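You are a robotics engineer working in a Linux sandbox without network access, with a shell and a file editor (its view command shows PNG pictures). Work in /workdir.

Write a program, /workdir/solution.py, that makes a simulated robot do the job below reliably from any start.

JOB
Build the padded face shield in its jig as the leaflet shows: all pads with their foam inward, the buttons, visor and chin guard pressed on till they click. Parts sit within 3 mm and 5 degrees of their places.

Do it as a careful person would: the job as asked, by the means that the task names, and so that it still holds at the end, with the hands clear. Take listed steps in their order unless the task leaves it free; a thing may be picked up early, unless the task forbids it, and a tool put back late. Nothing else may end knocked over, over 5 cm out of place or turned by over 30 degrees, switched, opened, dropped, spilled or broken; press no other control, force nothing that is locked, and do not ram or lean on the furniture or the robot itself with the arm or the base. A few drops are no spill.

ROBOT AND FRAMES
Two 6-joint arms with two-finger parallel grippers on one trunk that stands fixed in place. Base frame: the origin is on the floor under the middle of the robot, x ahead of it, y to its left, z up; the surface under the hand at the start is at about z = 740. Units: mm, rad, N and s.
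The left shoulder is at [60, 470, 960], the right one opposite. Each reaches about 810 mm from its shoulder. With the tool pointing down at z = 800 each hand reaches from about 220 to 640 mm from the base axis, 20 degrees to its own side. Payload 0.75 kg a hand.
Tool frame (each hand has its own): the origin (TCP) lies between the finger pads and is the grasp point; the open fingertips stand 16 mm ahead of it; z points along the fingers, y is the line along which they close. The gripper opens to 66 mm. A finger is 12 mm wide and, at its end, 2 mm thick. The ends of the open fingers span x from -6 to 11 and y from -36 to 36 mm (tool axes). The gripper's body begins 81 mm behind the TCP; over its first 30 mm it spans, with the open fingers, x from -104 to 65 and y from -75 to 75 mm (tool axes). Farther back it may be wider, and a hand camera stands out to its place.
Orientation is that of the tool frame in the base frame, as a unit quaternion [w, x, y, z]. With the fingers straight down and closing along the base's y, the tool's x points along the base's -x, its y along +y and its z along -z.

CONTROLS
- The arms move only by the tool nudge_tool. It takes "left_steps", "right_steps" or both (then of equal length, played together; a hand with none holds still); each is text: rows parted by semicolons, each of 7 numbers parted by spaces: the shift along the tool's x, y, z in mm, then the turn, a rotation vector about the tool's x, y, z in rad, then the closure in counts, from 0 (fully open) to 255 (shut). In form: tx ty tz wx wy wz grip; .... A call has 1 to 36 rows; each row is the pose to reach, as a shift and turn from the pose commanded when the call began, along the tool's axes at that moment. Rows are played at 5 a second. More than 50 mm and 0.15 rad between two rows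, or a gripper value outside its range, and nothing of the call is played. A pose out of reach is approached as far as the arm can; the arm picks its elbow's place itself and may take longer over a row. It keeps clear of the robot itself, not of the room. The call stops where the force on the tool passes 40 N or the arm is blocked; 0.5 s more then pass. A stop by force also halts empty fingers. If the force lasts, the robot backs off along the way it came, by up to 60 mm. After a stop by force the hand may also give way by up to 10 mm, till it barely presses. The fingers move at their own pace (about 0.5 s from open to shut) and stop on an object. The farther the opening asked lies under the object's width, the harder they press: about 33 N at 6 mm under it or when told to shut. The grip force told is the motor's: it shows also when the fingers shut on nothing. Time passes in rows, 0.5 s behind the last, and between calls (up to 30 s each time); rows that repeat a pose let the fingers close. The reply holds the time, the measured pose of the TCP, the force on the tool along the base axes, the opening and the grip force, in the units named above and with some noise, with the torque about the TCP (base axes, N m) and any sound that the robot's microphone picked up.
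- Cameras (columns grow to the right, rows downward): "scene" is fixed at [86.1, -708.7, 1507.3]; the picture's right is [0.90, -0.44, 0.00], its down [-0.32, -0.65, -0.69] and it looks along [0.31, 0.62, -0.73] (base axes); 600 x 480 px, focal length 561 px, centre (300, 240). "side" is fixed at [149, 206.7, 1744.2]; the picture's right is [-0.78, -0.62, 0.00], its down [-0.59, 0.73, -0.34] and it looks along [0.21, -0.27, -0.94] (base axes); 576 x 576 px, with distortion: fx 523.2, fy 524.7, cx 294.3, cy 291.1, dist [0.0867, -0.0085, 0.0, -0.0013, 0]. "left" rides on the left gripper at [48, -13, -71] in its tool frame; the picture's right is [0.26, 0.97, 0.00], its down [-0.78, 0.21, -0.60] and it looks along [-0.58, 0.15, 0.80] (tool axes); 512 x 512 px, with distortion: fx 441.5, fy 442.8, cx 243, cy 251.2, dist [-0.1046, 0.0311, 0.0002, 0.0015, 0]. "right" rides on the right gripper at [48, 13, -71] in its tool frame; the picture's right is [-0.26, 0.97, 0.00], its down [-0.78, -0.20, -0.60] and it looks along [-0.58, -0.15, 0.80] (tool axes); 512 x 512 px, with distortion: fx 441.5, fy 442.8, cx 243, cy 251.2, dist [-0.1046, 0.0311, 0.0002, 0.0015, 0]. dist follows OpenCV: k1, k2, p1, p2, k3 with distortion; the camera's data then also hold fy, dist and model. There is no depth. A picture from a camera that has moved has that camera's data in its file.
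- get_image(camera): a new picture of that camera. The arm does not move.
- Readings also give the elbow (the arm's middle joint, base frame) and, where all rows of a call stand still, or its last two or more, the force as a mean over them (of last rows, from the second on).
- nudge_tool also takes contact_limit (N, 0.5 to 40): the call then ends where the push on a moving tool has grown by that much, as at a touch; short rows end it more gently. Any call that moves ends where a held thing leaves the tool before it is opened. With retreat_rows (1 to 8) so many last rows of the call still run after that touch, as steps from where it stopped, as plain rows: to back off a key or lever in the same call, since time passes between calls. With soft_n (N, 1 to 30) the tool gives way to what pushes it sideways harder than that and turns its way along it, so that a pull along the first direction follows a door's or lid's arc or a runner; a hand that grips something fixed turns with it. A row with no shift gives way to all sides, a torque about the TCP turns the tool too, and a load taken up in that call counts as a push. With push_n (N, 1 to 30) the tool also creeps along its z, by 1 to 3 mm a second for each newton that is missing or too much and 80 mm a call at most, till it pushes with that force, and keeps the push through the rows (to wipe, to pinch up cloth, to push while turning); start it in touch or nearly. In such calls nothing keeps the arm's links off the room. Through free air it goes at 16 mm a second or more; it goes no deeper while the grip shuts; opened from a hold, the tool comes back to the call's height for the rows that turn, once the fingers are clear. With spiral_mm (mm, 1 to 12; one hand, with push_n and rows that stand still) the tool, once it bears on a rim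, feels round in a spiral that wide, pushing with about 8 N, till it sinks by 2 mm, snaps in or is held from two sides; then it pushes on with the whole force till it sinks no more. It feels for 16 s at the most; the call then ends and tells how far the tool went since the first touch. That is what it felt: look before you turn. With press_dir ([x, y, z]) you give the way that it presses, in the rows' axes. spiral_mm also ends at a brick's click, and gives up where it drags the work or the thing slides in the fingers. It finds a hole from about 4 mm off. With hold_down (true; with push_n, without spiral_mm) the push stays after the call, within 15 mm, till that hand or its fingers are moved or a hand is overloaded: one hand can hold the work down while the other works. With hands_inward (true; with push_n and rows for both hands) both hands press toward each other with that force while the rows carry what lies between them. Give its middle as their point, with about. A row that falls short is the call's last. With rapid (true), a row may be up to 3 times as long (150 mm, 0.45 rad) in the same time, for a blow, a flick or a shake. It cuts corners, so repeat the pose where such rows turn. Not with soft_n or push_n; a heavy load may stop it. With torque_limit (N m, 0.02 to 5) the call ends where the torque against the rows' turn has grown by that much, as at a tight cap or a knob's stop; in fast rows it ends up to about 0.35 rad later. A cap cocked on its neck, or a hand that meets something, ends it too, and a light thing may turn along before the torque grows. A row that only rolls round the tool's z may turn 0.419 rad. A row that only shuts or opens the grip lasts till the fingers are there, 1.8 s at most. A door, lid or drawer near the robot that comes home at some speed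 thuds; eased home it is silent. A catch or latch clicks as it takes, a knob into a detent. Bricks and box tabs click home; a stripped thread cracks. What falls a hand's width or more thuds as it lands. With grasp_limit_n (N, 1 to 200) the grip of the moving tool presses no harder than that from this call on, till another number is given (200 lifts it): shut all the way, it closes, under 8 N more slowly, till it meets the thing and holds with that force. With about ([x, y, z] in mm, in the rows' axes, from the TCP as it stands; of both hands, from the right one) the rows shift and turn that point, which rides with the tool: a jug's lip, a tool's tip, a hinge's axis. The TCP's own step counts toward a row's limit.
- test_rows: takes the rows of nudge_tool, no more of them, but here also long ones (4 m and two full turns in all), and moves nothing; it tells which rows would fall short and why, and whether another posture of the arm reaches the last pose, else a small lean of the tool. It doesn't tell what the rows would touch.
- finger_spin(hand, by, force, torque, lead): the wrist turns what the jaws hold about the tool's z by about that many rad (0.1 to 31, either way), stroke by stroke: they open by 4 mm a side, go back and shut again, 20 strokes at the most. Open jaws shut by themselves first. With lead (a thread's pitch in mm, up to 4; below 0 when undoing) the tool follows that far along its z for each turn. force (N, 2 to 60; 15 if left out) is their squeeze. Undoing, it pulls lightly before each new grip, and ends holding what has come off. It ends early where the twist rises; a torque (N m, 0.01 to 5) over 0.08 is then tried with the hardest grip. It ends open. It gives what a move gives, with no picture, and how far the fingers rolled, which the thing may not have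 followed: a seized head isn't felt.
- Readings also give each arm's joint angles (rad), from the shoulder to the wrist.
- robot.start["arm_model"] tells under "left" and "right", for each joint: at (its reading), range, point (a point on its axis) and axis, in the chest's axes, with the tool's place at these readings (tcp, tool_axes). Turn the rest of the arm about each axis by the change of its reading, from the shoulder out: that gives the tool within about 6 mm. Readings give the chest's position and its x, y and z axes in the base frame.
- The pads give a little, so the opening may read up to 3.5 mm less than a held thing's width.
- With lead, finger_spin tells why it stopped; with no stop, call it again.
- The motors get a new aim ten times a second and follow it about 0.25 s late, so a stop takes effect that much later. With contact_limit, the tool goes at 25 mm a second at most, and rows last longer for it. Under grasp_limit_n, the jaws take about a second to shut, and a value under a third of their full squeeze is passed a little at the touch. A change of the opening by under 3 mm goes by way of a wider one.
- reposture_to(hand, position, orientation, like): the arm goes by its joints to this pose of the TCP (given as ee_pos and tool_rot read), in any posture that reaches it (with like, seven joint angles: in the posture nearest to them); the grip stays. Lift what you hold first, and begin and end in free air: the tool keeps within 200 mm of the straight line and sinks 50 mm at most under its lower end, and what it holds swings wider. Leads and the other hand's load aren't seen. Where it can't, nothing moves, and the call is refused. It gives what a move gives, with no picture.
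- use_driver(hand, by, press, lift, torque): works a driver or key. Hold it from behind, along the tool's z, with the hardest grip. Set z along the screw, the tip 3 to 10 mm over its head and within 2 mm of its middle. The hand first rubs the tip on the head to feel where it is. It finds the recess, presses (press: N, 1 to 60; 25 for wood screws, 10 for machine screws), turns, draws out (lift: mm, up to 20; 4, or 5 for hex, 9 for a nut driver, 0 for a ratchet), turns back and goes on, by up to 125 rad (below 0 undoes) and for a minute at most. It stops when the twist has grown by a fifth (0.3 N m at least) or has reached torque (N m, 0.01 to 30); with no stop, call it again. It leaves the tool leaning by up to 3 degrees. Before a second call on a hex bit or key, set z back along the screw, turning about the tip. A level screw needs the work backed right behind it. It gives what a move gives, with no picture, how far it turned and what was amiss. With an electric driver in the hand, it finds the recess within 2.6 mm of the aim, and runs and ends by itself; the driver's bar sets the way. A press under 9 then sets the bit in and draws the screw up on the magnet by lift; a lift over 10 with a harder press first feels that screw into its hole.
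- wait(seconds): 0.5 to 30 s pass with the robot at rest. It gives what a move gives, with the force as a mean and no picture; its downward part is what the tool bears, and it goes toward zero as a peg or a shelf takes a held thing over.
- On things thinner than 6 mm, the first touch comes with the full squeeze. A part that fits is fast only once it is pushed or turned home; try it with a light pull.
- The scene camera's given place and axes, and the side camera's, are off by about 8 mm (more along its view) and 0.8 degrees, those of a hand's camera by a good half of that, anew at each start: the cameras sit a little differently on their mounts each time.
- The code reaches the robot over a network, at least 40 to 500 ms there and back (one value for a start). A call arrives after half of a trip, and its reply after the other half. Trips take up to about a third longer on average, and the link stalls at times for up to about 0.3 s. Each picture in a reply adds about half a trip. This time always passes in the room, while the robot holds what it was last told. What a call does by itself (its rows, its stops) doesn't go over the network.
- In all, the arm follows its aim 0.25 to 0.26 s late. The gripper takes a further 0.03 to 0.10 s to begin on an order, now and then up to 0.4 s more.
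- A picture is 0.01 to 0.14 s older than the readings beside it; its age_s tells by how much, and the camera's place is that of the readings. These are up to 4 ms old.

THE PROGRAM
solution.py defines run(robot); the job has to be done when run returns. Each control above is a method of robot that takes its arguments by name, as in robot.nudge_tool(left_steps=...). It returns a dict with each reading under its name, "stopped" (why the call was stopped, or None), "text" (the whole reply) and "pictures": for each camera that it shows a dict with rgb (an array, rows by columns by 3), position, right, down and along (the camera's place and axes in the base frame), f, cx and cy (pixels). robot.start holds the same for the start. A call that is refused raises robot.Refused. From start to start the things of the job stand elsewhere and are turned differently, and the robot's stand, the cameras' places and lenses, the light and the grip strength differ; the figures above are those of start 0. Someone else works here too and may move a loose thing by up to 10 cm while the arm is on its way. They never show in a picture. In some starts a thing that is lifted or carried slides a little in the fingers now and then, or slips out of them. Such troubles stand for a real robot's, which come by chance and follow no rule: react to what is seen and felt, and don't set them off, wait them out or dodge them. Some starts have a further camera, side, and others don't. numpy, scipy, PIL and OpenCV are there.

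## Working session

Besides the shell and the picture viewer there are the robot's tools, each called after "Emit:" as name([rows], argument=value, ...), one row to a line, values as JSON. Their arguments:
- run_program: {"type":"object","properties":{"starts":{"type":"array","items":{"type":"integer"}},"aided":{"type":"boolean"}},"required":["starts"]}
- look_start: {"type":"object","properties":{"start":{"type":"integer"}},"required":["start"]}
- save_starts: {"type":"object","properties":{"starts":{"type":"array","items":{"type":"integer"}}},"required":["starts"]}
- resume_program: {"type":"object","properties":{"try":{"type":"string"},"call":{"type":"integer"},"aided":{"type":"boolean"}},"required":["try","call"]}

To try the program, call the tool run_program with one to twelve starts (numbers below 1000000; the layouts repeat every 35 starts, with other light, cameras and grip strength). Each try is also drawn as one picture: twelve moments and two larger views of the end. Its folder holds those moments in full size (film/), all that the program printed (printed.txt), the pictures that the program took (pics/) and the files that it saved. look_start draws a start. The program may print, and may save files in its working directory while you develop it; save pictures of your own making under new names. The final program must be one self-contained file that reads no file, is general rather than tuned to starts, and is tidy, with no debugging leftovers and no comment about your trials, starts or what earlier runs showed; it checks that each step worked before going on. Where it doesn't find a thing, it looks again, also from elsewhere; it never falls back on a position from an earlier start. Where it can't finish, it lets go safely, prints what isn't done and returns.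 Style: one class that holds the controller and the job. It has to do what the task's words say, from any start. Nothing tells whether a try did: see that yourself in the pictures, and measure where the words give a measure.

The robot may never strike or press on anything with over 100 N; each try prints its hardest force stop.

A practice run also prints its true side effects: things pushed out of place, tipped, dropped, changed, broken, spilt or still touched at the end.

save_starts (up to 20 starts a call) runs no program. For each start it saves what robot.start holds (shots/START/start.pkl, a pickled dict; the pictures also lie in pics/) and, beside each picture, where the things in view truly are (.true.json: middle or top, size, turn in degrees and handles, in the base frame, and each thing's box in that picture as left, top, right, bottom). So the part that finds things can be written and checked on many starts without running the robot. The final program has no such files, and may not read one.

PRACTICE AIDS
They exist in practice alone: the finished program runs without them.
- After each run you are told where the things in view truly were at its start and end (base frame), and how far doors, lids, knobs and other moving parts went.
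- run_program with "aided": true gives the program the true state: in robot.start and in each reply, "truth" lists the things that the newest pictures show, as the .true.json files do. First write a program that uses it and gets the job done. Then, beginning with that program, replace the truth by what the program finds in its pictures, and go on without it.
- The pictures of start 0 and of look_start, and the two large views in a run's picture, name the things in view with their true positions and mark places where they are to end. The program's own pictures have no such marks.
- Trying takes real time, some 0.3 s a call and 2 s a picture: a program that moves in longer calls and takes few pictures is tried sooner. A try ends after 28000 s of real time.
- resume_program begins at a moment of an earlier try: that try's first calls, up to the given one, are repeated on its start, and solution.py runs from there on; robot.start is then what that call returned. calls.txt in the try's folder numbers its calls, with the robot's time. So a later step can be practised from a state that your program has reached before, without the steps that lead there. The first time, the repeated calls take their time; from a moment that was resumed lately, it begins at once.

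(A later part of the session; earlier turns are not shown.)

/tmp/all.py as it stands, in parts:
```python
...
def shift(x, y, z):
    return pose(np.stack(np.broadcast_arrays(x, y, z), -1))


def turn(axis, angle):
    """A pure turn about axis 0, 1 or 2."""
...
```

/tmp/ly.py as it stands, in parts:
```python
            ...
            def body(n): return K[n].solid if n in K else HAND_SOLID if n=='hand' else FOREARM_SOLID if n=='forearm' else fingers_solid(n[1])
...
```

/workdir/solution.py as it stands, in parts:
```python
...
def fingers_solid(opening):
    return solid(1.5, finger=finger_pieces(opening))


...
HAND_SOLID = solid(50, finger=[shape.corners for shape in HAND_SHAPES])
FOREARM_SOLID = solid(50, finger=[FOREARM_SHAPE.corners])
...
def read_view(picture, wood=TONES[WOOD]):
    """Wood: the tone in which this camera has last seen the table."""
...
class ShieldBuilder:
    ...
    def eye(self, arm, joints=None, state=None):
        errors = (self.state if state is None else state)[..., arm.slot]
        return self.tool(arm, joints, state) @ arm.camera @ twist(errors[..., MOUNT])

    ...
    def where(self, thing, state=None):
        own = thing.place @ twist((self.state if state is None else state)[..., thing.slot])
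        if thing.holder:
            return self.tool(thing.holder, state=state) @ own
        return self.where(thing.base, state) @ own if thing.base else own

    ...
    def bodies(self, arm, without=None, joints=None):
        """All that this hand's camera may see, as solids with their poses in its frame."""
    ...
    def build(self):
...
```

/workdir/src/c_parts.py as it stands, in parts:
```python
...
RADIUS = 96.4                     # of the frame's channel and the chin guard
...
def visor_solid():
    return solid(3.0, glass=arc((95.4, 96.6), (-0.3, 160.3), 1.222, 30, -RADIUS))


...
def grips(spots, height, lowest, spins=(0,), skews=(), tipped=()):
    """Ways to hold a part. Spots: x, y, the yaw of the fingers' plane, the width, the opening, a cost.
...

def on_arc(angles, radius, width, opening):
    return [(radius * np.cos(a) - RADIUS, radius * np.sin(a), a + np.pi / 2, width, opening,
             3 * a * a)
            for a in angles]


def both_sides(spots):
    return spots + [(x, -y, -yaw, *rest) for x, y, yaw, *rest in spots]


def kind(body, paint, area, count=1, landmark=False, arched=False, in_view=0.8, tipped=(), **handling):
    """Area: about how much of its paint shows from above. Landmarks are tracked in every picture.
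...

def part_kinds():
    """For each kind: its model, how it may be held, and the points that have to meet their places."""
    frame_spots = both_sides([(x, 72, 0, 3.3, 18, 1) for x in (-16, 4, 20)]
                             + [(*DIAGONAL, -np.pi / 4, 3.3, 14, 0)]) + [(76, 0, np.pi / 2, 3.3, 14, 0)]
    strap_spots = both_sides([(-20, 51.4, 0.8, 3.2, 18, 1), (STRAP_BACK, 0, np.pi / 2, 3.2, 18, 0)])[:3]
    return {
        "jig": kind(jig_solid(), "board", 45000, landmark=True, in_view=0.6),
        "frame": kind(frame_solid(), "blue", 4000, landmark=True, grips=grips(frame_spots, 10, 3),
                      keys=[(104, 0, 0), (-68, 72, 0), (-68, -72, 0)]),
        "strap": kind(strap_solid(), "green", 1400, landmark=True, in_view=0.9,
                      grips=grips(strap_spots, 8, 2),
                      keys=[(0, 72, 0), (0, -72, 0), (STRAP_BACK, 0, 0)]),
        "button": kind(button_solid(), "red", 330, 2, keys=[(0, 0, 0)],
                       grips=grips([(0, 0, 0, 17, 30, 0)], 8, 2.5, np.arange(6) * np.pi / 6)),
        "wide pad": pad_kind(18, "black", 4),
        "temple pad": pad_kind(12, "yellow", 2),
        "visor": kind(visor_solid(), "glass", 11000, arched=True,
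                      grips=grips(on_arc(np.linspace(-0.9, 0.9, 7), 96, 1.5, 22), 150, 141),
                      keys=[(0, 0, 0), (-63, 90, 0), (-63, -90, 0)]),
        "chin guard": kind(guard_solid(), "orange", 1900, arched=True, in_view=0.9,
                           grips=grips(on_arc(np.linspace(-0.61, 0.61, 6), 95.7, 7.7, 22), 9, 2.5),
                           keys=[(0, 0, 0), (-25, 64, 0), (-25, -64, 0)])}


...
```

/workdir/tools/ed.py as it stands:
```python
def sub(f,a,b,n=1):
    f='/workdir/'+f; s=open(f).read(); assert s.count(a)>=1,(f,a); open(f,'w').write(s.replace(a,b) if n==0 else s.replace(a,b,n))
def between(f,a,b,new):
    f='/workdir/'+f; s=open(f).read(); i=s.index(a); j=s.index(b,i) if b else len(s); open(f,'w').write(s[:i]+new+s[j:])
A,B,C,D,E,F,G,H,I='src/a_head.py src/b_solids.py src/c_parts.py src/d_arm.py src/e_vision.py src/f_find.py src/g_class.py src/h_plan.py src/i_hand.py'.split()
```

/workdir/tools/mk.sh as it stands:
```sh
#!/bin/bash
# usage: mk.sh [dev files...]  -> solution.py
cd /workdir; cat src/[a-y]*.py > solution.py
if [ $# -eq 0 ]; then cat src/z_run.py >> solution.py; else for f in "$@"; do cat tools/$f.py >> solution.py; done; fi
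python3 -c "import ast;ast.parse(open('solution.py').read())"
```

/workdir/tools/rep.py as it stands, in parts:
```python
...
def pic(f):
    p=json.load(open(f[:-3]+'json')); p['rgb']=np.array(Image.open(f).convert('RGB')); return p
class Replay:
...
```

```bash
cd /workdir; cat src/h_plan.py; ls tools; cat tools/drop2.py; cat tools/x11.py
```

```text
    # ------------------------------------------------------------ choosing hand and grip

    def grip_costs(self, arm, thing, place, taking):
        """How awkward it is to take or leave a part at this place, with each of its grips.

        Gives the costs, infinite for what cannot be done, and the tool's poses in the part's frame.
        """
        grips = thing.kind.grips
        cloud = self.obstacles(arm, without=thing, arms=False)
        cloud = np.vstack([cloud, carry(place, thing.solid.cloud)])
        openings = grips.opening if taking else grips.width + RELEASES[0] - 1
        tools = grips.tools if taking else grips.tools[:grips.square]
        joints, costs = self.postures(arm, raised(place @ tools, APPROACH))
        costs = costs.max(0)
        costs[grips.square:] += grips.skew_cost
        ground = carry(place, thing.solid.hull.corners)[:, 2].min()
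        costs[carry(place @ tools, FINGER_END)[..., 2].min(-1) < ground + 0.5] = np.inf
        for opening in np.unique(openings):
            some = np.isfinite(costs) & (openings == opening)
            if some.any():
                rooms = self.room(arm, joints[:, some].reshape(-1, 6), opening, cloud)
                fingers, bulk = (room.reshape(len(APPROACH), -1).min(0) for room in rooms)
                costs[some] += np.where((fingers > 0.5) & (bulk > 4),
                                        2 / (fingers + 1e-9) + (12 / (bulk + 1e-9)) ** 2, np.inf)
        return costs.min(0) + grips.cost / 2, tools[costs.argmin(0), np.arange(len(openings))]

    def effort(self, thing, place, taking):
        """The cost of the best hand and grip at this place; high but finite where there is none."""
        return min(HOPELESS, *(self.grip_costs(arm, thing, place, taking)[0].min() for arm in self.arms))

    def plan(self, thing, start, end):
        """The best way to carry a part from one pose to another in one grip."""
        grips, plans = thing.kind.grips, []
        for arm in self.arms:
            taking, taken = self.grip_costs(arm, thing, start, True)
            leaving, left = self.grip_costs(arm, thing, end, False)
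            best = np.argmin(taking + leaving + self.setbacks * self.chance.random(len(taking)))
            plans.append(Record(cost=(taking + leaving)[best], arm=arm, taken=taken[best],
                                held=grips.tools[0, best], width=grips.width[best],
                                opening=grips.opening[best],
                                spin=left[best] @ inverse(grips.tools[0, best])))
        return min(plans, key=lambda plan: plan.cost)

    def destination(self, name, seat=None):
        """Where a part of this name, or the one in this seat, is to lie in the end."""
        if name == "jig":
            return self.where(self.named("jig")[0])
        seat = seat or next(seat for seat in self.seats if seat.name == name)
        return self.destination(seat.base) @ seat.place

    def best_cant(self, thing, seat):
        """The least cant with which a hand can put the part in its seat at ease."""
        return min(seat.cants, key=lambda cant: 15 * tilt(cant) + self.effort(
            thing, self.destination(seat.name, seat) @ cant, False))

    @contextlib.contextmanager
    def supposing(self, thing, place):
        """Plans are made meanwhile as if a loose thing stood at this place."""
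        kept, thing.place = thing.place, place @ inverse(twist(self.state[thing.slot]))
        yield
        thing.place = kept

    def free_places(self, thing):
        """Poses on the bare table where a part may be set down, and how far other things are."""
        cells, bare = MAP[:, :, 0], np.pad(self.tops[1:-1, 1:-1] == TABLE, 1)
        spots = cells[::2, ::2][bare[::2, ::2] & (cells[::2, ::2, 0] < 660)]
        places = flat(*spots.T[..., None], np.arange(12) * np.pi / 6).reshape(-1, 4, 4)
        places = places @ pose(-thing.solid.middles.mean(0) * (1, 1, 0))
        others = [carry(self.where(other), other.solid.cloud) for other in self.things
                  if other is not thing] + [carry(self.destination("jig"), PLATE_GRID)]
        points = carry(places, thinned(thing.solid.cloud * (1, 1, 0), 15))[..., :2]
        edge, gap = (cKDTree(thinned(cloud[:, :2], 5)).query(points)[0].min(1)
                     for cloud in (cells[~bare], np.vstack(others)))
        free = (edge > 29) & (gap > 29)
        return places[free], gap[free]

    def stopover(self, thing, end, penalty=None):
        """The best place to set a part down and take it anew on its way, and what that costs."""
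        start, grips, (places, gaps) = self.where(thing), thing.kind.grips, self.free_places(thing)
        totals = (0.002 * norm(places[:, None, :3, 3] - [start[:3, 3], end[:3, 3]]).sum(1)
                  + (20 if penalty else 2) * np.maximum(1 - gaps / 200, 0) ** 2)
        for place, taking in ((start, True), (end, False)):
            legs = []
            for arm in self.arms:
                costs = self.grip_costs(arm, thing, place, taking)[0]
                some = np.argsort(costs)[:10]
                tools = places[:, None, None] @ grips.tools[:grips.square:2, some]
                legs.append((self.postures(arm, tools)[1] + costs[some] + grips.cost[some] / 2).min((1, 2)))
            totals = totals + np.min(legs, 0)
        options = []
        for _ in range(40):
            if len(options) < 6 and np.isfinite(totals).any():
                place = places[np.argmin(totals)]
                totals[norm((places - place)[:, :2, ::3] * (80, 1)).max(1) < 50] = np.inf
                cost = self.plan(thing, start, place).cost + self.plan(thing, place, end).cost
                if np.isfinite(cost):
                    options.append((cost + (penalty(place) if penalty else 0), place))
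        return min(options, key=lambda option: option[0], default=(np.inf, None))

    def clearing(self, thing, seat):
        """A move that has to come before this step, as a part and its new place, or None.

        The visor is tall. On the table it may bar the way to a part or a seat, and on the frame
        it may bar the way to the chin guard.
        """
        visor, guards = self.named("visor")[0], self.named("chin guard")
        if visor.base or thing is visor and not guards:
            return None
        wanted, seated = guards[0] if thing is visor else thing, self.destination("visor")

        def effort(visor_place, place=self.where(wanted)):
            with self.supposing(visor, visor_place):
                return self.effort(wanted, place, True) + (
                    0 if thing is visor else self.effort(thing, self.over(seat), False))

        bearable = effort(shift(0, 0, 0)) + AWKWARD / 2
        if thing is visor and effort(seated) < bearable:
            return None
        if effort(self.where(visor)) > bearable:
            mover, place = visor, self.stopover(visor, seated, effort)[1]
        elif thing is visor:
            mover, place = wanted, self.stopover(wanted, self.destination(wanted.name),
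                                                 lambda place: effort(seated, place))[1]
        else:
            return None
        return (mover, place) if place is not None and mover.stopovers < MOST_STOPOVERS else None
arcs.py
base.py
blk.py
calls.py
cen.py
dev.py
drop.py
drop2.py
e1.py
e10.py
e2.py
e3.py
e4.py
e5.py
e6.py
e7.py
e8.py
e9.py
ed.py
env.py
env2.py
env3.py
f1.py
f2.py
f3.py
fall.py
fz.py
geo.py
jigs.pkl
jigs.py
knock.py
m.sh
mk.sh
mont.py
ov.py
p.sh
plans.py
pm.py
reach.py
rep.py
sb.sh
sv.py
t.sh
vis0.py
why.py
x1.py
x10.py
x11.py
x12.py
x13.py
x2.py
x20.py
x3.py
x4.py
x5.py
x6.py
x7.py
x8.py
x9.py
class Drop(Dev):
    """lets each part fall once, to try the recovery"""
    KINDS=('wide pad','temple pad','button','chin guard')
    def __init__(s,robot):
        super().__init__(robot); s.dropped=set(); s.rng=np.random.default_rng(int(abs(robot.start['left_ee_pos'][0])*10)); s.modes=['none']*4+list(s.rng.choice(['seat','carry','none'],6,p=[.3,.1,.6]))+['none','seat']
    def due(s,thing):
        key=id(s.seat)
        if key in s.dropped or (s.KINDS and thing.name not in s.KINDS) or thing.name!=s.seat.name: return False
        s.dropped.add(key); return True
    @property
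    def MODE(s): return s.modes[[id(x) for x in s.seats].index(id(s.seat))]
    def drop(s,thing):
        arm=thing.holder; P=s.where(thing)
        s.fingers(arm,arm.gap+8); arm.least_gap=-9; s.fingers(arm,SHUT); arm.least_gap=np.inf
        T=s.robot.get_image(camera='scene').get('truth',[])
        T=[t for t in T if t['name'] in NAMES and NAMES[t['name']][0]==thing.name]
        t=min(T,key=lambda t:norm(np.array(t['centre'][:2])-P[:2,3]),default={})
        s.say('DROP',thing.name,'from',show(P),{k:v for k,v in t.items() if k not in('name','box')})
        raise RuntimeError('dropped on purpose')
    def lift(s,thing):
        if s.MODE=='lift' and s.due(thing):
            s.rise(thing.holder,s.rng.uniform(10,35)); s.drop(thing)
        super().lift(thing)
    def bring(s,thing,place):
        if s.MODE=='carry' and s.due(thing):
            arm=thing.holder; here=s.tool(arm); goal=s.carrying(thing,place)[0]; f=s.rng.uniform(0.1,1)
            q=arm.joints+f*(s.postures(arm,goal)[0]-arm.joints)
            for h in (0,30,60,100):
                g=raised(s.tool(arm,q),h)
                if s.path_room(arm,s.postures(arm,g)[0][None],s.obstacles(arm))[0]>10 and s.travel(arm,g): break
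            s.drop(thing)
        super().bring(thing,place)
    def line_up(s,thing,seat):
        super().line_up(thing,seat)
        if s.MODE=='seat' and s.due(thing): s.drop(thing)
    def fish_out(s,thing):
        s.say('FISH',show(s.where(thing))); super().fish_out(thing)
    def search_seat(s,seat):
        super().search_seat(seat); s.say('search_seat',seat.name,seat.name not in s.missing())
Dev0=Dev; Dev=Drop
import sys,traceback
def run(robot):
    out=sys.stdout; sys.stdout=open('trace.txt','w',buffering=1); t0=time.process_time(); b=None
    try:
        b=Dev(robot); b.verbose=1; b.build()
    except Exception: traceback.print_exc(file=sys.stdout)
    finally:
        sys.stdout.close(); sys.stdout=out
        if b: b.save()
    L=open('trace.txt').read().split('\n')
    print('calls',b.robot.n,'pics',b.np,'cpu %.0f'%(time.process_time()-t0),'setbacks',sum(l.startswith('Setback') for l in L),'stuck',sum(' stuck ' in l for l in L),L[-2][:150])
```

```bash
cd /workdir; rm -f v/a.png; d=$(ls -d runs/044_start8*); ls $d/pics | awk -F_ '$1>=1120 && $1<=1260' | grep png | tr '\n' ' '; ls $d/film; grep -l "held thing left" runs/*/trace.txt
```

```text
1120_right.png 1123_right.png 1126_right.png 1129_right.png 1132_right.png 1135_right.png 1138_right.png 1141_right.png 1144_right.png 1147_right.png 1150_right.png 1156_left.png 1162_right.png 1168_right.png 1173_left.png 1176_left.png 1179_left.png 1182_left.png 1185_left.png 1188_left.png 1191_left.png 1194_left.png 1199_left.png 1200_left.png 1205_right.png 1206_right.png 1207_right.png 1208_left.png 1212_right.png 1214_right.png 1215_right.png 1216_left.png 1218_right.png 1219_right.png 1220_left.png 1222_right.png 1224_right.png 1225_right.png 1226_left.png 1229_right.png 1232_right.png 1235_right.png 1238_right.png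 1241_right.png 1244_right.png 1247_right.png 1250_right.png 1253_right.png 1256_right.png 1260_right.png 00_0s.png
01_85s.png
02_154s.png
03_309s.png
04_603s.png
05_851s.png
06_1132s.png
07_1402s.png
08_1924s.png
09_2627s.png
10_2914s.png
11_3280s.png
runs/036_start1/trace.txt
runs/037_start6/trace.txt
runs/041_start5/trace.txt
runs/044_start8/trace.txt
```

```bash
cd /workdir; rm -f v/a.png; python3 - <<'E'
import cv2,glob,numpy as np
d=glob.glob('runs/044_start8*')[0]+'/pics/'
ns=[1120,1123,1126,1129,1132,1135,1138,1141,1144]
ims=[cv2.resize(cv2.imread(d+'%d_right.png'%n),(460,460),interpolation=cv2.INTER_AREA) for n in ns]
cv2.imwrite('v/a.png',np.vstack([np.hstack(ims[i:i+3]) for i in (0,3,6)]))
E
for r in 036_start1 037_start6 041_start5; do grep -h -B3 -A2 "held thing left" runs/$r/trace.txt | grep -v "^ pic" | cut -c1-150 | head -8; done; cat tools/dev.py
```

```text
     strap ok  share 0.85 n 102 surprise 0.4 [-0.1 -0.   0.1] [-0.  0.  0.]
     button ok  share 0.97 n 28 surprise 3.7 [-2.9 -0.1  2.2] [ 1.1 20.6 -0.1]
   #349 refind button right True (-2.9 -0.1 2.2 | 1.1 20.6 yaw 0.1)
   #351 nudge_tool stopped in row 10 (right hand): the held thing left the tool; the commanded pose is now the measured one ['stopped in row 10 (right
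      hover    #351 (-0.5 1.4 28.5 | 0.0 -0.2 yaw 0.1) doubt 1.52 sdz 0.9 F [ 1.6  2.1 -0.4] gap 0.0
Setback: the left arm was stopped: stopped in row 10 (right hand): the held thing left the tool; the commanded pose is now the measured one.
   #353 forget button [339.8    5.01]
      push 0   #116 (0.9 0.3 30.2 | -0.1 -0.1 yaw 0.2) doubt 0.60 sdz 0.6 F [ 12.2 -18.1  -5.4] gap 2.1
      push 0   #117 (-0.3 0.5 29.9 | -0.1 0.2 yaw -0.0) doubt 0.61 sdz 0.6 F [-4.9  6.3 -2.5] gap 2.1
   settle 2 calls, left 0.80 [-0.32  0.53  1.95]
   #118 nudge_tool stopped in row 2 (left hand): the held thing left the tool; the commanded pose is now the measured one ['stopped in row 2 (left han
Setback: the left arm was stopped: stopped in row 2 (left hand): the held thing left the tool; the commanded pose is now the measured one.
   #119 nudge_tool stopped in row 1 (left hand): the held thing left the tool; the commanded pose is now the measured one ['stopped in row 1 (left han
Setback: the right arm was stopped: stopped in row 1 (left hand): the held thing left the tool; the commanded pose is now the measured one.
   #119 forget strap [378.19 -68.86]
      push 0   #95 (-19.2 295.1 22.5 | -0.1 0.2 yaw 178.4) doubt 3.70 sdz 1.8 F [ 0.6 -0.5 -8.3] gap 2.4
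     frame ok  share 0.96 n 49 surprise 0.5 [ 0.3 -0.1  0. ] [-0.1 -0.4 -0.1]
   #97 nudge_tool stopped in row 7 (left hand): the held thing left the tool; the commanded pose is now the measured one ['stopped in row 7 (left hand
Setback: the left arm was stopped: stopped in row 7 (left hand): the held thing left the tool; the commanded pose is now the measured one.
   #98 forget frame [465.04 245.34]
import pickle,time
np.set_printoptions(linewidth=220,suppress=True,precision=2)
NAMES={'shield frame':('frame',90,(-14.45,0)),'back strap':('strap',90,(16,0)),'strap button':('button',0,(0,0)),'wide pad':('wide pad',180,(0,-5)),'temple pad':('temple pad',180,(0,-5)),'shield visor':('visor',90,(31.7,0)),'chin guard':('chin guard',90,(11.5,0))}
def from_truth(t):
    n,a,(x,y)=NAMES[t['name']]; c=t['centre']
    return n,flat(c[0],c[1],c[2]-t['size'][2]/2,np.radians(t['yaw']+a))@shift(x,y,0)
def show(P): 
    return '(%.1f %.1f %.1f | %.1f %.1f yaw %.1f)'%(*P[:3,3],*np.degrees([np.arcsin(P[2,1]),-np.arcsin(P[2,0]),heading(P)]))
LAST=[0,0]; fit0=fit
def fit(view,body,expected,spread,others,*a):
    LAST[:]=expected,spread; return fit0(view,body,expected,spread,others,*a)
class Tap:
    """robot wrapper that logs"""
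    def __init__(s,r): s.r=r; s.start=r.start; s.Refused=r.Refused; s.log=[]; s.n=0; s.truth={}
    def __getattr__(s,k):
        f=getattr(s.r,k)
        def g(**kw):
            o=f(**kw); s.n+=1; s.last=o
            s.log.append((k,kw,{a:b for a,b in o.items() if a!='pictures'}))
            extra=[l for l in o['text'].split('\n') if not l.startswith(('left','right','time_s','chest','stops so far'))]
            if k!='get_image' and (o['stopped'] or extra): print('   #%d'%s.n,k,o['stopped'],extra)
            return o
        return g
class Dev(ShieldBuilder):
    verbose=1
    def __init__(s,robot):
        s.steps=[]; s.np=0; s.marks=[]; s.pics=[]; s.fits=[]; tap=Tap(robot)
        if len(robot.start.get('pictures',{}))<3:
            rows=';'.join(['0 0 -30 0 0 0 %d'%150]+['0 0 -60 0 0 0 0']*3)
            st=dict(robot.nudge_tool(left_steps=rows,right_steps=rows)); st=dict(robot.wait(seconds=1)); st['pictures']={}; T={}
            for h in ('left','right','scene'):
                r=robot.get_image(camera=h); st['pictures'][h]=r['pictures'][h]; T.update({(t['name'],tuple(t['centre'])):t for t in r.get('truth',[])})
            st['truth']=list(T.values()); tap.start=st; s.np=3; s.pics=[None]*3
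        super().__init__(tap)
    def seed(s,jig):
        s.jig=s.new_thing('jig',jig,planar(4,0.01)); s.seats=leaflet_steps()
        for t in s.robot.start['truth']:
            if t['name'] in NAMES:
                n,P=from_truth(t); s.new_thing(n,P,planar(2,0.03))
        for seat in s.seats:
            seat.done=False
            if not s.named(seat.base): continue
            seat.on=s.named(seat.base)[0]
            for t in s.named(seat.name):
                if norm(t.place[:3,3]-(s.where(seat.on)@seat.place)[:3,3])<12 and not t.base:
                    s.anchor(t,seat.place,base=seat.on); s.loosen(t,planar(0.7,0.01)); t.fitted=seat.done=True
        for t in s.things:
            if not t.base: t.place[2,3]=TABLE
        print('seeded',[(t.name,t.fitted) for t in s.things])
    def say(s,*a): print('   #%d'%s.robot.n,*a)
    def status(s,tag,thing,seat=None):
        seat=seat or s.seat
        if not (seat and hasattr(seat,'on') and thing in s.things): return
        a=thing.holder; sp=s.relation(thing,seat.on)[1]
        F=[o for k,kw,o in s.robot.log[-4:] if k!='get_image']
        print('      %-8s #%d'%(tag,s.robot.n),show(inverse(s.over(seat))@s.where(thing)),'doubt %.2f sdz %.1f'%(sideways_doubt(thing.kind.keys,sp),sp[2,2]**.5),*(('F',np.array(F[-1][a.name+'_contact_force']),'gap',a.gap) if a and F else ()))
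    seat=None
    def fill(s,seat):
        s.seat=seat
        if s.seats[0].part: s.say('frame misfit %.2f'%s.misfit(s.seats[0].part,s.seats[0]),show(inverse(s.seats[0].place)@s.relation(s.seats[0].part,s.seats[0].on)[0]),'REDO '+seat.name if seat.part else '')
        super().fill(seat)
    def pick(s,thing,plan):
        seat=s.seat; lean=np.degrees(np.pi-tilt(plan.held))
        s.say('=====',thing.name,plan.arm.name,'cost %.1f'%plan.cost,'w',plan.width,'lean %.0f'%lean,'cant %.0f'%np.degrees(tilt(seat.spin)),'skew %.0f'%np.degrees(heading(plan.taken@inverse(plan.held))),s.middle(thing).round())
        P=s.where(thing); super().pick(thing,plan)
        s.say('picked',untwist(inverse(plan.held)@s.hold(thing))[:3].round(1),'gap',plan.arm.gap)
    def stopover(s,thing,end,*a):
        c,p=super().stopover(thing,end,*a); s.say('stopover %.1f'%c,thing.name,p is not None and p[:2,3].round()); return c,p
    def line_up(s,thing,seat):
        s.status('lineup',thing)
        try: super().line_up(thing,seat)
        finally: s.status('hover',thing)
    def lower(s,thing,place,floor,most):
        s.status('gate',thing); super().lower(thing,place,floor,most)
        if floor>0 and not s.is_in(thing,s.seat): s.status('stuck',thing)
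    def let_go(s,thing,base=None):
        if base: s.status('pressed',thing)
        super().let_go(thing,base)
    def verify(s,arm,thing,seat):
        n=s.np; ok=super().verify(arm,thing,seat); s.status('end%d'%(s.np-n),thing); return ok
    def refind(s,arm,thing,*a):
        P=s.where(thing); f=super().refind(arm,thing,*a); s.say('refind',thing.name,arm.name,f,show(inverse(P)@s.where(thing)) if f else ''); return f
    def forget(s,t): s.say('forget',t.name,s.middle(t)); super().forget(t)
    def new_thing(s,name,place,spread): s.say('new',name,show(place)); return super().new_thing(name,place,spread)
    def snap(s,arm):
        s.flush(); super().snap(arm); s.np+=1
        s.cur=arm.view; s.marks=[]; s.curname='o%03d_%s'%(s.np,arm.name[0])
        s.pics.append(dict(hand=arm.name,joints=[a.joints for a in s.arms],gaps=[a.gap for a in s.arms],n=s.robot.n))
        if s.verbose: print(' pic',s.curname,'#%d'%s.robot.n,show(s.tool(arm)),'gap',arm.gap)
    cur=None
    def flush(s):
        if s.cur is None: return
        im=cv2.resize((255*(s.cur.rgb/255)**0.75).astype(np.uint8)[...,::-1],None,fx=2,fy=2,interpolation=cv2.INTER_CUBIC)
        for f in s.marks:
            for u in pixels(s.cur,f.line.xy): cv2.circle(im,tuple(((u+0.5)*2-0.5).round().astype(int).tolist()),1,(255,0,255) if f.good else (255,255,0),-1)
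        cv2.imwrite(s.curname+'.jpg',im[::-1,::-1],[cv2.IMWRITE_JPEG_QUALITY,88]); s.cur=None
    def measure(s,arm,body,wp,others,*a,**kw):
        nm=lambda body:next((k for k,v in s.kinds.items() if v.solid is body),None) or ('hand' if body is HAND_SOLID else 'forearm' if body is FOREARM_SOLID else ('fingers',round(2*min(abs(body.pieces[0][:,1])),1)))
        f=super().measure(arm,body,wp,others,*a,**kw); name=nm(body)
        if f:
            s.fits.append(dict(pic=s.np,name=name,expected=LAST[0],spread=LAST[1],others=[(nm(b),p) for b,p in others],after=inverse(s.eye(arm))@wp(s.state),eye=s.eye(arm),twist=f.twist,good=f.good,share=f.share,count=f.count,surprise=f.surprise))
            s.marks.append(f)
            if s.verbose: print('    ',name,'ok ' if f.good else 'BAD','share %.2f n %d surprise %.1f'%(f.share,f.count,f.surprise),f.twist[:3].round(1),np.degrees(f.twist[3:]).round(1))
        return f
    def step(s,arm,change,push=0.0):
        q=arm.joints; a0=arm.aim; o=super().step(arm,change,push)
        if arm.load and s.verbose: s.status('push %d'%push,arm.load)
        s.steps.append((arm.name,q,change,arm.aim,arm.joints,push,a0,s.robot.n))
        return o
    def settle(s,arm,goal,keys,*a,**kw):
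        n=s.robot.n; e=super().settle(arm,goal,keys,*a,**kw)
        if s.verbose: print('   settle %d calls, left %.2f'%(s.robot.n-n,e),(carry(s.tool(arm),keys)-carry(goal,keys)).mean(0))
        return e
    def save(s):
        s.flush(); pickle.dump(dict(start={k:v for k,v in s.robot.start.items() if k!='pictures'},log=s.robot.log,steps=s.steps,pics=s.pics,fits=s.fits,state=s.state),open('log.pkl','wb'))
    def view_pose(s,arm,target,dist,yaw,pitch):
        T=turn(2,yaw)@turn(1,np.pi+pitch); C=T@arm.camera
        T[:3,3]=np.array(target)-C[:3,3]-C[:3,2]*dist; return T
    def rel(s): return show(inverse(s.seats[0].place)@s.relation(s.seats[0].part,s.seats[0].on)[0])
    def is_centred(s,seat):
        s.seat=seat; ok=super().is_centred(seat); s.say('is_centred',ok,'misfit %.2f'%s.misfit(seat.part,seat),s.rel()); return ok
    incentre=False
    def centre(s,seat):
        s.incentre=True
        try: super().centre(seat)
        finally: s.incentre=False
    def misfit(s,thing,seat):
        m=super().misfit(thing,seat)
        if s.incentre: s.say('  centring %.2f'%m,s.rel())
        return m
    def inspect(s):
        s.say('INSPECT'); n=s.np; super().inspect(); s.say('inspected, pics',s.np-n,'open',s.open_seat() and s.open_seat().name)
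```

View /workdir/v/a.png

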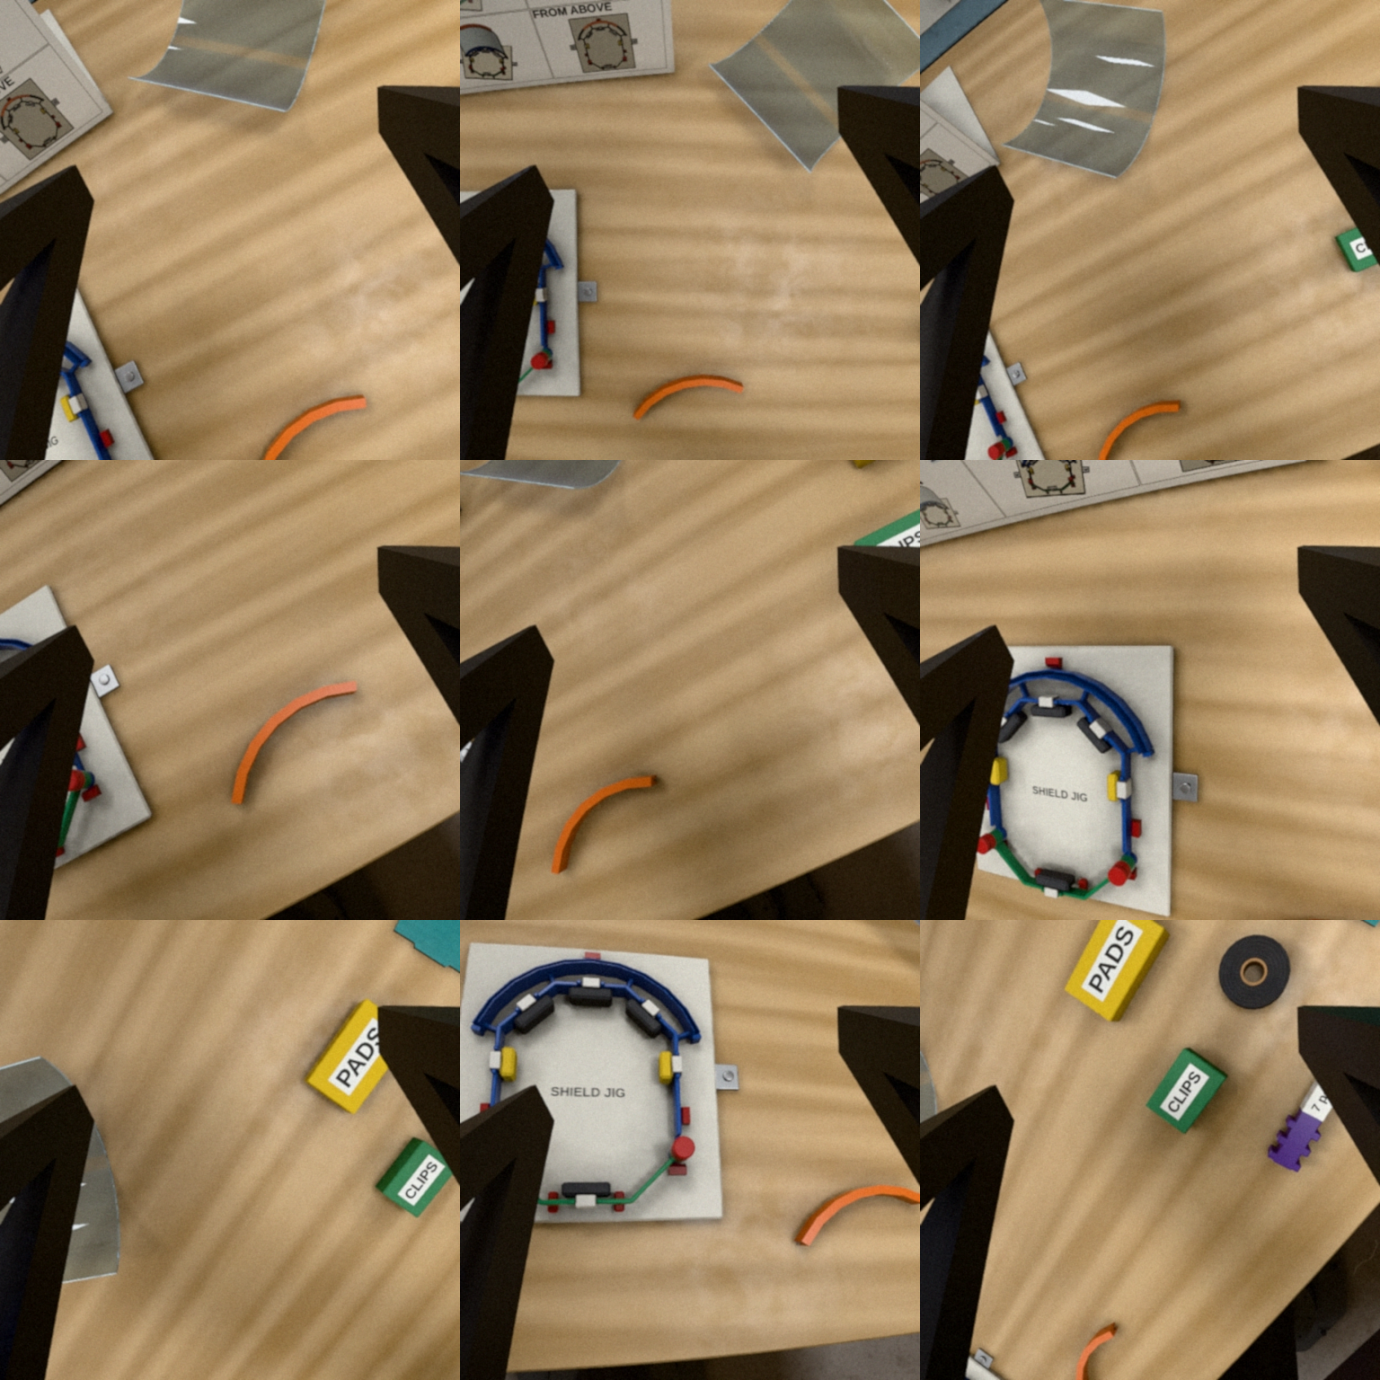

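```bash
cd /workdir; ls -t /tmp/*.py | head -12; cat tools/rep.py | head -40; f=$(ls -t /tmp/*.py | head -3); for x in $f; do echo "== $x"; head -40 $x; done
```

```text
/tmp/e3.py
/tmp/e2.py
/tmp/land2.py
/tmp/land.py
/tmp/lp.py
/tmp/e1.py
/tmp/e.py
/tmp/ly2.py
/tmp/ly.py
/tmp/vz.py
/tmp/fm.py
/tmp/sl2.py
"""replay(run, start, call, where): runs that try's own solution.py on its logged replies; gives the builder and the module's names"""
import sys,glob,pickle,json,os,io,contextlib,numpy as np
from PIL import Image
sys.path.insert(0,'/workdir/tools'); import geo
class Halt(BaseException): pass
def pic(f):
    p=json.load(open(f[:-3]+'json')); p['rgb']=np.array(Image.open(f).convert('RGB')); return p
class Replay:
    Refused=type('Refused',(Exception,),{})
    def __init__(s,d,stop):
        s.d=d; P=pickle.load(open(d+'/log.pkl','rb')); s.log=P['log']; s.n=0; s.stop=stop
        s.start=dict(P.get('start') or geo.start(int(d.split('start')[-1])))
        s.start['pictures']={h:pic(d+f'/pics/000_{h}.png') for h in ('left','right','scene')}
        s.files=sorted((f for f in glob.glob(d+'/pics/*.png') if '/000_' not in f),key=lambda f:int(f.split('/')[-1].split('_')[0])); s.k=0
    def __getattr__(s,name):
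        def call(**kw):
            if s.n>=s.stop: raise Halt
            k,a,o=s.log[s.n]; assert k==name,(s.n,k,name); s.n+=1; o=dict(o)
            if k=='get_image': o['pictures']={a['camera']:pic(s.files[s.k])}; s.k+=1
            return o
        return call
def replay(run,start,call,method=None):
    d=glob.glob('/workdir/runs/%03d_start%s'%(run,start))[0]; G={}
    exec(compile(open(d+'/solution.py').read(),d+'/solution.py','exec'),G); G['Dev'].flush=lambda s:None
    r=Replay(d,call+(method is not None)*999)
    if method:
        old=getattr(G['Dev'],method)
        def hook(s,*a,**kw):
            if r.n>=call: s.args=a; setattr(G['Dev'],method,old); raise Halt
            return old(s,*a,**kw)
        setattr(G['Dev'],method,hook)
    with contextlib.redirect_stdout(io.StringIO()):
        b=G['Dev'](r)
        try: b.build()
        except Halt: pass
    return b,G
def freeze(b,G,name):
    """state of a builder, to be thawed into the present code"""
    st={k:v for k,v in b.__dict__.items() if k not in ('robot','fits','marks','steps','pics','cur')}
    pickle.dump(st,open(f'/tmp/{name}.pkl','wb'))
== /tmp/e3.py
exec(open('/workdir/tools/ed.py').read())
J='src/j_job.py'
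sub(J,'''            unseen = [seat for seat in unseen if not self.track(arm, seat.part)]
''','''            seen = self.look(arm, *(seat.part for seat in unseen))
            unseen = [seat for seat, there in zip(unseen, seen) if not there]
''')
s=open('tools/dev.py').read()
s+='''    def inspect(s):
        s.say('INSPECT'); n=s.np; super().inspect(); s.say('inspected, pics',s.np-n,'open',s.open_seat() and s.open_seat().name)
'''
open('tools/dev.py','w').write(s)
== /tmp/e2.py
exec(open('/workdir/tools/ed.py').read())
S='src/h_survey.py'; J='src/j_job.py'; C='src/c_parts.py'; F='src/f_find.py'; G='src/g_class.py'; I='src/i_hand.py'
sub(C,"tipped=[(0, 5.5, *ends, 20)]))","tipped=[(0, 5.5, *ends, 20), (0, -4.3, np.pi / 2, 13.6, 24, 36)]))")
sub(C,"np.where(width == width.min(), 5, np.inf)","np.where(width == width[0], 5, np.inf)")
sub(C,"part may be taken askew across its narrow side: the fingers turn it square as they close.","part may be taken askew at its first spot: the fingers turn it square as they close.")
between(G,'    def reset_aim(','    def fingers(','''    def reset_aim(self, arm):
        """Gives the arm an absolute pose: stops and many relative moves lose its aim. Needs free air."""
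        tool = forward(arm.side, arm.aim)[1]
        with contextlib.suppress(self.robot.Refused):
            self.note(self.robot.reposture_to(
                hand=arm.name, position=tool[:3, 3].tolist(), like=np.insert(arm.aim, 2, 0).tolist(),
                orientation=np.roll(Rotation.from_matrix(tool[:3, :3]).as_quat(), 1).tolist()))
            arm.aim_known = True

''')
sub(S,'''            arm.stations.append(self.eye(arm)[:3, 3])
''','''            arm.stations.append(self.eye(arm)[:3, 3])
            self.reset_aim(arm)
''')
sub(I,'''            arm.opening = OPEN
            self.go(arm, goal)
''','''            arm.opening = OPEN
            self.go(arm, goal)
            self.reset_aim(arm)
''')
sub(I,'''[0], 3)

    def put(''','''[0], 3)
        if seat.rubs:
            self.lower(thing, self.over(seat), 3.5, 3)

    def put(''')
sub(J,"        if not (seen or thing.fitted):\n","        if seen < 2 and not thing.fitted:\n")
sub(J,'''        thing = min(loose, key=lambda thing: (
            not thing.base, len(loose) > 1 and self.plan(thing, self.where(thing), self.over(seat)).cost))''','''        loose = [t for t in loose if self.where(t)[2, 3] > TABLE + PLATE / 2] or loose
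        thing = min(loose, key=lambda t: self.plan(t, self.where(t), self.over(seat)).cost)''')
sub(J,'''        """The part that is to go into this seat, freshly seen."""''','''        """The part that is to go into this seat, freshly seen. One that lies in the jig comes first."""''')
between(J,'    def finish(','    def lay_aside(','''    def inspect(self):
        """Looks the pads over, which only their weight holds. One that is off has to be fitted anew."""
        unseen = [seat for seat in self.seats if seat.rubs]
== /tmp/land2.py
import pickle,sys,glob,numpy as np
np.set_printoptions(suppress=True,precision=1,linewidth=200)
for d in sorted(glob.glob('runs/039_start*')+glob.glob('runs/04[12]_start*')):
    S=pickle.load(open(d+'/log.pkl','rb'))['steps']; out=[]
    for hand in ('left','right'):
        s=[x for x in S if x[0]==hand and x[5]==0]
        if len(s)<40: continue
        e=np.array([x[4]-x[1]-x[2] for x in s])*1000
        out.append(hand[0]+' '+' '.join('(%4.1f %4.1f)'%tuple(np.median(p,0)[[2,4]]) for p in np.array_split(e,4)))
    print('%-13s'%d[5:],' | '.join(out))
```

```bash
cd /workdir; cat > /tmp/r1.py <<'E'
import sys; sys.path.insert(0,'/workdir/tools')
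from rep import *
run,start,first,last=map(int,sys.argv[1:5])
d=glob.glob('/workdir/runs/%03d_start%s'%(run,start))[0]; G={}
exec(compile(open(d+'/solution.py').read(),d+'/solution.py','exec'),G)
D=G['Dev']; D.flush=lambda s:None
r=Replay(d,last); old=D.look; shots=[]
def plain(x):
    return x
def look(s,arm,*w):
    o=old(s,arm,*w)
    if r.n>=first:
        nm=lambda body:next((k for k,v in s.kinds.items() if v.solid is body),None) or ('hand' if body is G['HAND_SOLID'] else 'forearm' if body is G['FOREARM_SOLID'] else ('fingers',round(2*min(abs(body.pieces[0][:,1])),1)))
        shots.append(dict(n=r.n,file=r.files[r.k-1],hand=arm.name,wood=arm.view.wood,eye=s.eye(arm),bodies=[(nm(b),p) for b,p in s.bodies(arm)],things=[(t.name,s.where(t),t.fitted) for t in s.things]))
    return o
D.look=look
with contextlib.redirect_stdout(io.StringIO()):
    b=D(r)
    try: b.build()
    except Halt: pass
st=dict(state=b.state,spread=b.spread,tops=b.tops,clutter=b.clutter,arms=[{k:v for k,v in vars(a).items() if k not in('view','load')} for a in b.arms],things=[(t.name,b.where(t),t.fitted) for t in b.things])
pickle.dump((shots,st),open('/tmp/shots_%d_%d.pkl'%(run,start),'wb')); print('done',len(shots))
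E
(OMP_NUM_THREADS=1 OPENBLAS_NUM_THREADS=1 timeout 560 python3 /tmp/r1.py 44 0 545 630 > /tmp/r1a.txt 2>&1 &) ; (OMP_NUM_THREADS=1 OPENBLAS_NUM_THREADS=1 timeout 1500 python3 /tmp/r1.py 44 8 1030 1128 > /tmp/r1b.txt 2>&1 &); sed -n 1,100p src/a_head.py; sleep 200; cat /tmp/r1a.txt /tmp/r1b.txt
```

```text
"""Builds the padded face shield in its jig with two arms and their hand cameras.

The arms are soft and their readings are off, so everything is measured in pictures: models of the
parts are fitted to the edges that the hand cameras see, and one Kalman filter holds the errors of
the arms and cameras together with the poses of the parts.  Lengths are in mm, angles in rad.
"""

import contextlib
import functools
import itertools
from types import SimpleNamespace as Record

import cv2
import numpy as np
from scipy import ndimage
from scipy.spatial import ConvexHull, cKDTree
from scipy.spatial.transform import Rotation

TABLE = 740.0


# ---------------------------------------------------------------- poses (4 x 4, single or stacked)

def pose(position=(0, 0, 0), axes=np.eye(3)):
    stack = np.broadcast_shapes(np.shape(position)[:-1], np.shape(axes)[:-2])
    matrix = np.zeros(stack + (4, 4))
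    matrix[..., :3, :3], matrix[..., :3, 3], matrix[..., 3, 3] = axes, position, 1
    return matrix


def shift(x, y, z):
    return pose(np.stack(np.broadcast_arrays(x, y, z), -1))


def turn(axis, angle):
    """A pure turn about axis 0, 1 or 2."""
    i, j = (axis + 1) % 3, (axis + 2) % 3
    matrix = np.tile(np.eye(4), np.shape(angle) + (1, 1))
    matrix[..., i, i] = matrix[..., j, j] = np.cos(angle)
    matrix[..., j, i], matrix[..., i, j] = np.sin(angle), -np.sin(angle)
    return matrix


def flat(x, y, z=0.0, yaw=0.0):
    return shift(x, y, z) @ turn(2, yaw)


def inverse(matrix):
    axes = np.swapaxes(matrix[..., :3, :3], -1, -2)
    return pose(-(axes @ matrix[..., :3, 3:])[..., 0], axes)


def twist(vector):
    """The pose given by a shift and a rotation vector."""
    vector = np.array(vector, float)
    axes = Rotation.from_rotvec(vector[..., 3:].reshape(-1, 3)).as_matrix()
    return pose(vector[..., :3], axes.reshape(vector.shape[:-1] + (3, 3)))


def untwist(matrix):
    turns = Rotation.from_matrix(matrix[..., :3, :3].reshape(-1, 3, 3)).as_rotvec()
    return np.concatenate([matrix[..., :3, 3], turns.reshape(matrix.shape[:-2] + (3,))], -1)


def adjoint(matrix):
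    """Takes a small twist about this pose to the frame that the pose is given in."""
    axes = matrix[:3, :3]
    return np.block([[axes, np.cross(matrix[:3, 3], axes.T).T], [np.zeros((3, 3)), axes]])


def carry(matrix, points):
    """Rows of points, moved by a pose."""
    axes = np.swapaxes(matrix[..., :3, :3], -1, -2)
    return np.asarray(points, float) @ axes + matrix[..., None, :3, 3]


def heading(matrix):
    return np.arctan2(matrix[..., 1, 0], matrix[..., 0, 0])


def tilt(matrix):
    return np.arccos(np.clip(matrix[..., 2, 2], -1, 1))


def norm(vector):
    return np.linalg.norm(vector, axis=-1)


def unit(vector):
    return vector / (norm(vector)[..., None] + 1e-12)


def dot(a, b):
    return np.einsum("...i,...i", a, b)


def grid(*axes):
    return np.stack(np.meshgrid(*axes, indexing="ij"), -1)
```

```bash
cd /workdir; cat > /tmp/e4.py <<'E'
exec(open('/workdir/tools/ed.py').read())
C='src/c_parts.py'
between(C,'def on_arc(','def both_sides(','''def on_arc(angles, radius, width, opening, cost=0):
    return [(radius * np.cos(a) - RADIUS, radius * np.sin(a), a + np.pi / 2, width, opening,
             cost + 3 * a * a) for a in angles]


''')
sub(C,'''def part_kinds():''','''def visor_kind():
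    """If it falls, it may lie on its back or its sides. It is taken by a corner then, at either end."""
    ways = grips(on_arc(np.linspace(-0.9, 0.9, 7), 96, 1.5, 22) + on_arc((-1.1, 1.1), 96, 1.5, 22, 20),
                 150, 141)
    ways.tools, ways.square = np.vstack([ways.tools, shift(0, 0, 160) @ turn(0, np.pi) @ ways.tools]), 2
    return kind(visor_solid(), "glass", 11000, arched=True, grips=ways,
                tipped=[shift(-80, 0, 0) @ turn(1, np.pi / 2), shift(80, 0, 63.7) @ turn(1, -np.pi / 2)],
                keys=[(0, 0, 0), (-63, 90, 0), (-63, -90, 0)])


def part_kinds():''')
between(C,'        "visor": kind(visor_solid()','        "chin guard": kind(','''        "visor": visor_kind(),
''')
E
python3 /tmp/e4.py; tools/mk.sh dev x11; sleep 120; cat /tmp/r1a.txt /tmp/r1b.txt; cat src/b_solids.py | head -70
```

```text
# ---------------------------------------------------------------- solids made of convex pieces

COLOURS = {"wood": (190, 150, 95), "board": (205, 203, 185), "blue": (25, 50, 105),
           "green": (25, 105, 35), "red": (140, 22, 18), "yellow": (170, 140, 15),
           "orange": (190, 85, 20), "black": (26, 22, 14), "white": (190, 182, 165),
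           "finger": (22, 17, 8), "glass": (135, 125, 100)}
PAINTS = list(COLOURS)
WOOD, BOARD, BLACK, WHITE, FINGER, GLASS = map(
    PAINTS.index, ("wood", "board", "black", "white", "finger", "glass"))


def block(low, high, bevel=0.0):
    """Corner points of a box with bevelled edges."""
    middle, half = np.add(low, high) / 2, np.subtract(high, low) / 2
    signs = np.array(list(itertools.product((-1, 1), repeat=3)))
    insets = bevel * (1 - np.eye(3)) if bevel else np.zeros((1, 3))
    return np.vstack([middle + signs * (half - inset) for inset in insets])


def bar(start, end, width, bottom, top, bevel=0.55):
    """A box that stands on the line between two points of the plane."""
    along = np.subtract(end, start)
    place = flat(*start, 0, np.arctan2(along[1], along[0]))
    return carry(place, block((0, -width / 2, bottom), (norm(along), width / 2, top), bevel))


def lathe(middle, profile, sides=20):
    """A round piece from (radius, height) pairs."""
    angles = np.arange(sides) * 2 * np.pi / sides
    return np.array([(middle[0] + r * np.cos(a), middle[1] + r * np.sin(a), z)
                     for r, z in profile for a in angles])


def arc(radii, heights, half_angle, count, centre=0.0):
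    """A wall of straight pieces along an arc that bulges toward +x."""
    angles = np.linspace(-half_angle, half_angle, count + 1)
    return [np.array([(centre + r * np.cos(a), r * np.sin(a), z)
                      for r, z, a in itertools.product(radii, heights, ends)])
            for ends in zip(angles, angles[1:])]


def mirrored(pieces):
    return list(pieces) + [piece * (1, -1, 1) for piece in pieces]


def thinned(points, spacing):
    return points[np.unique(np.round(points / spacing), axis=0, return_index=True)[1]]


def convex(points):
    """Corners and planes of the points' hull, the plane of the largest face first."""
    hull = ConvexHull(points)
    a, b, c = points[hull.simplices.T]
    planes, face = np.unique(hull.equations.round(5), axis=0, return_inverse=True)
    areas = np.bincount(face.ravel(), norm(np.cross(b - a, c - a)))
    return Record(corners=points[hull.vertices], planes=planes[np.argsort(-areas)])


def hull_edges(points, spacing):
    """Rows of: a point on an edge of the hull, the edge's way, the normals of its two faces."""
    hull, rows = ConvexHull(points), []
    normals = hull.equations[:, :3]
    for i, k in itertools.product(range(len(normals)), range(3)):
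        j = hull.neighbors[i, k]
        if j > i and normals[i] @ normals[j] < 0.9999:
            a, b = points[np.delete(hull.simplices[i], k)]
            count, way = max(1, round(norm(b - a) / spacing)), unit(b - a)
            rows += [(a + (b - a) * (n + 0.5) / count, way, normals[i], normals[j])
                     for n in range(count)]
    return np.array(rows)
```

```bash
cd /workdir; cat > /tmp/v1.py <<'E'
import sys,pickle,time; sys.path.insert(0,'/workdir/tools')
from rep import pic
exec(open('/workdir/solution.py').read())
K=part_kinds()
def solid_of(n): return K[n].solid if n in K else HAND_SOLID if n=='hand' else FOREARM_SOLID if n=='forearm' else fingers_solid(round(n[1]*2)/2)
def load(sh,without=()):
    return read_view(pic(sh['file']),sh['wood']),[(solid_of(n),p) for n,p in sh['bodies']]
E
sleep 100; cat /tmp/r1a.txt /tmp/r1b.txt; ps aux | grep r1.py | head; grep -h calls runs/044_start[08]/printed.txt
```

```text
done 15
done 30
agent    13594  0.0  0.0   4320  2576 ?        S    08:20   0:00 grep r1.py
calls 1671 pics 305 cpu 523 setbacks 14 stuck 49 Not done: fit the wide pad, fit the wide pad, fit the temple pad, fit the temple pad, fit the visor, fit the chin guard.
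calls 1742 pics 442 cpu 705 setbacks 12 stuck 4 Not done: fit the visor, fit the chin guard.
```

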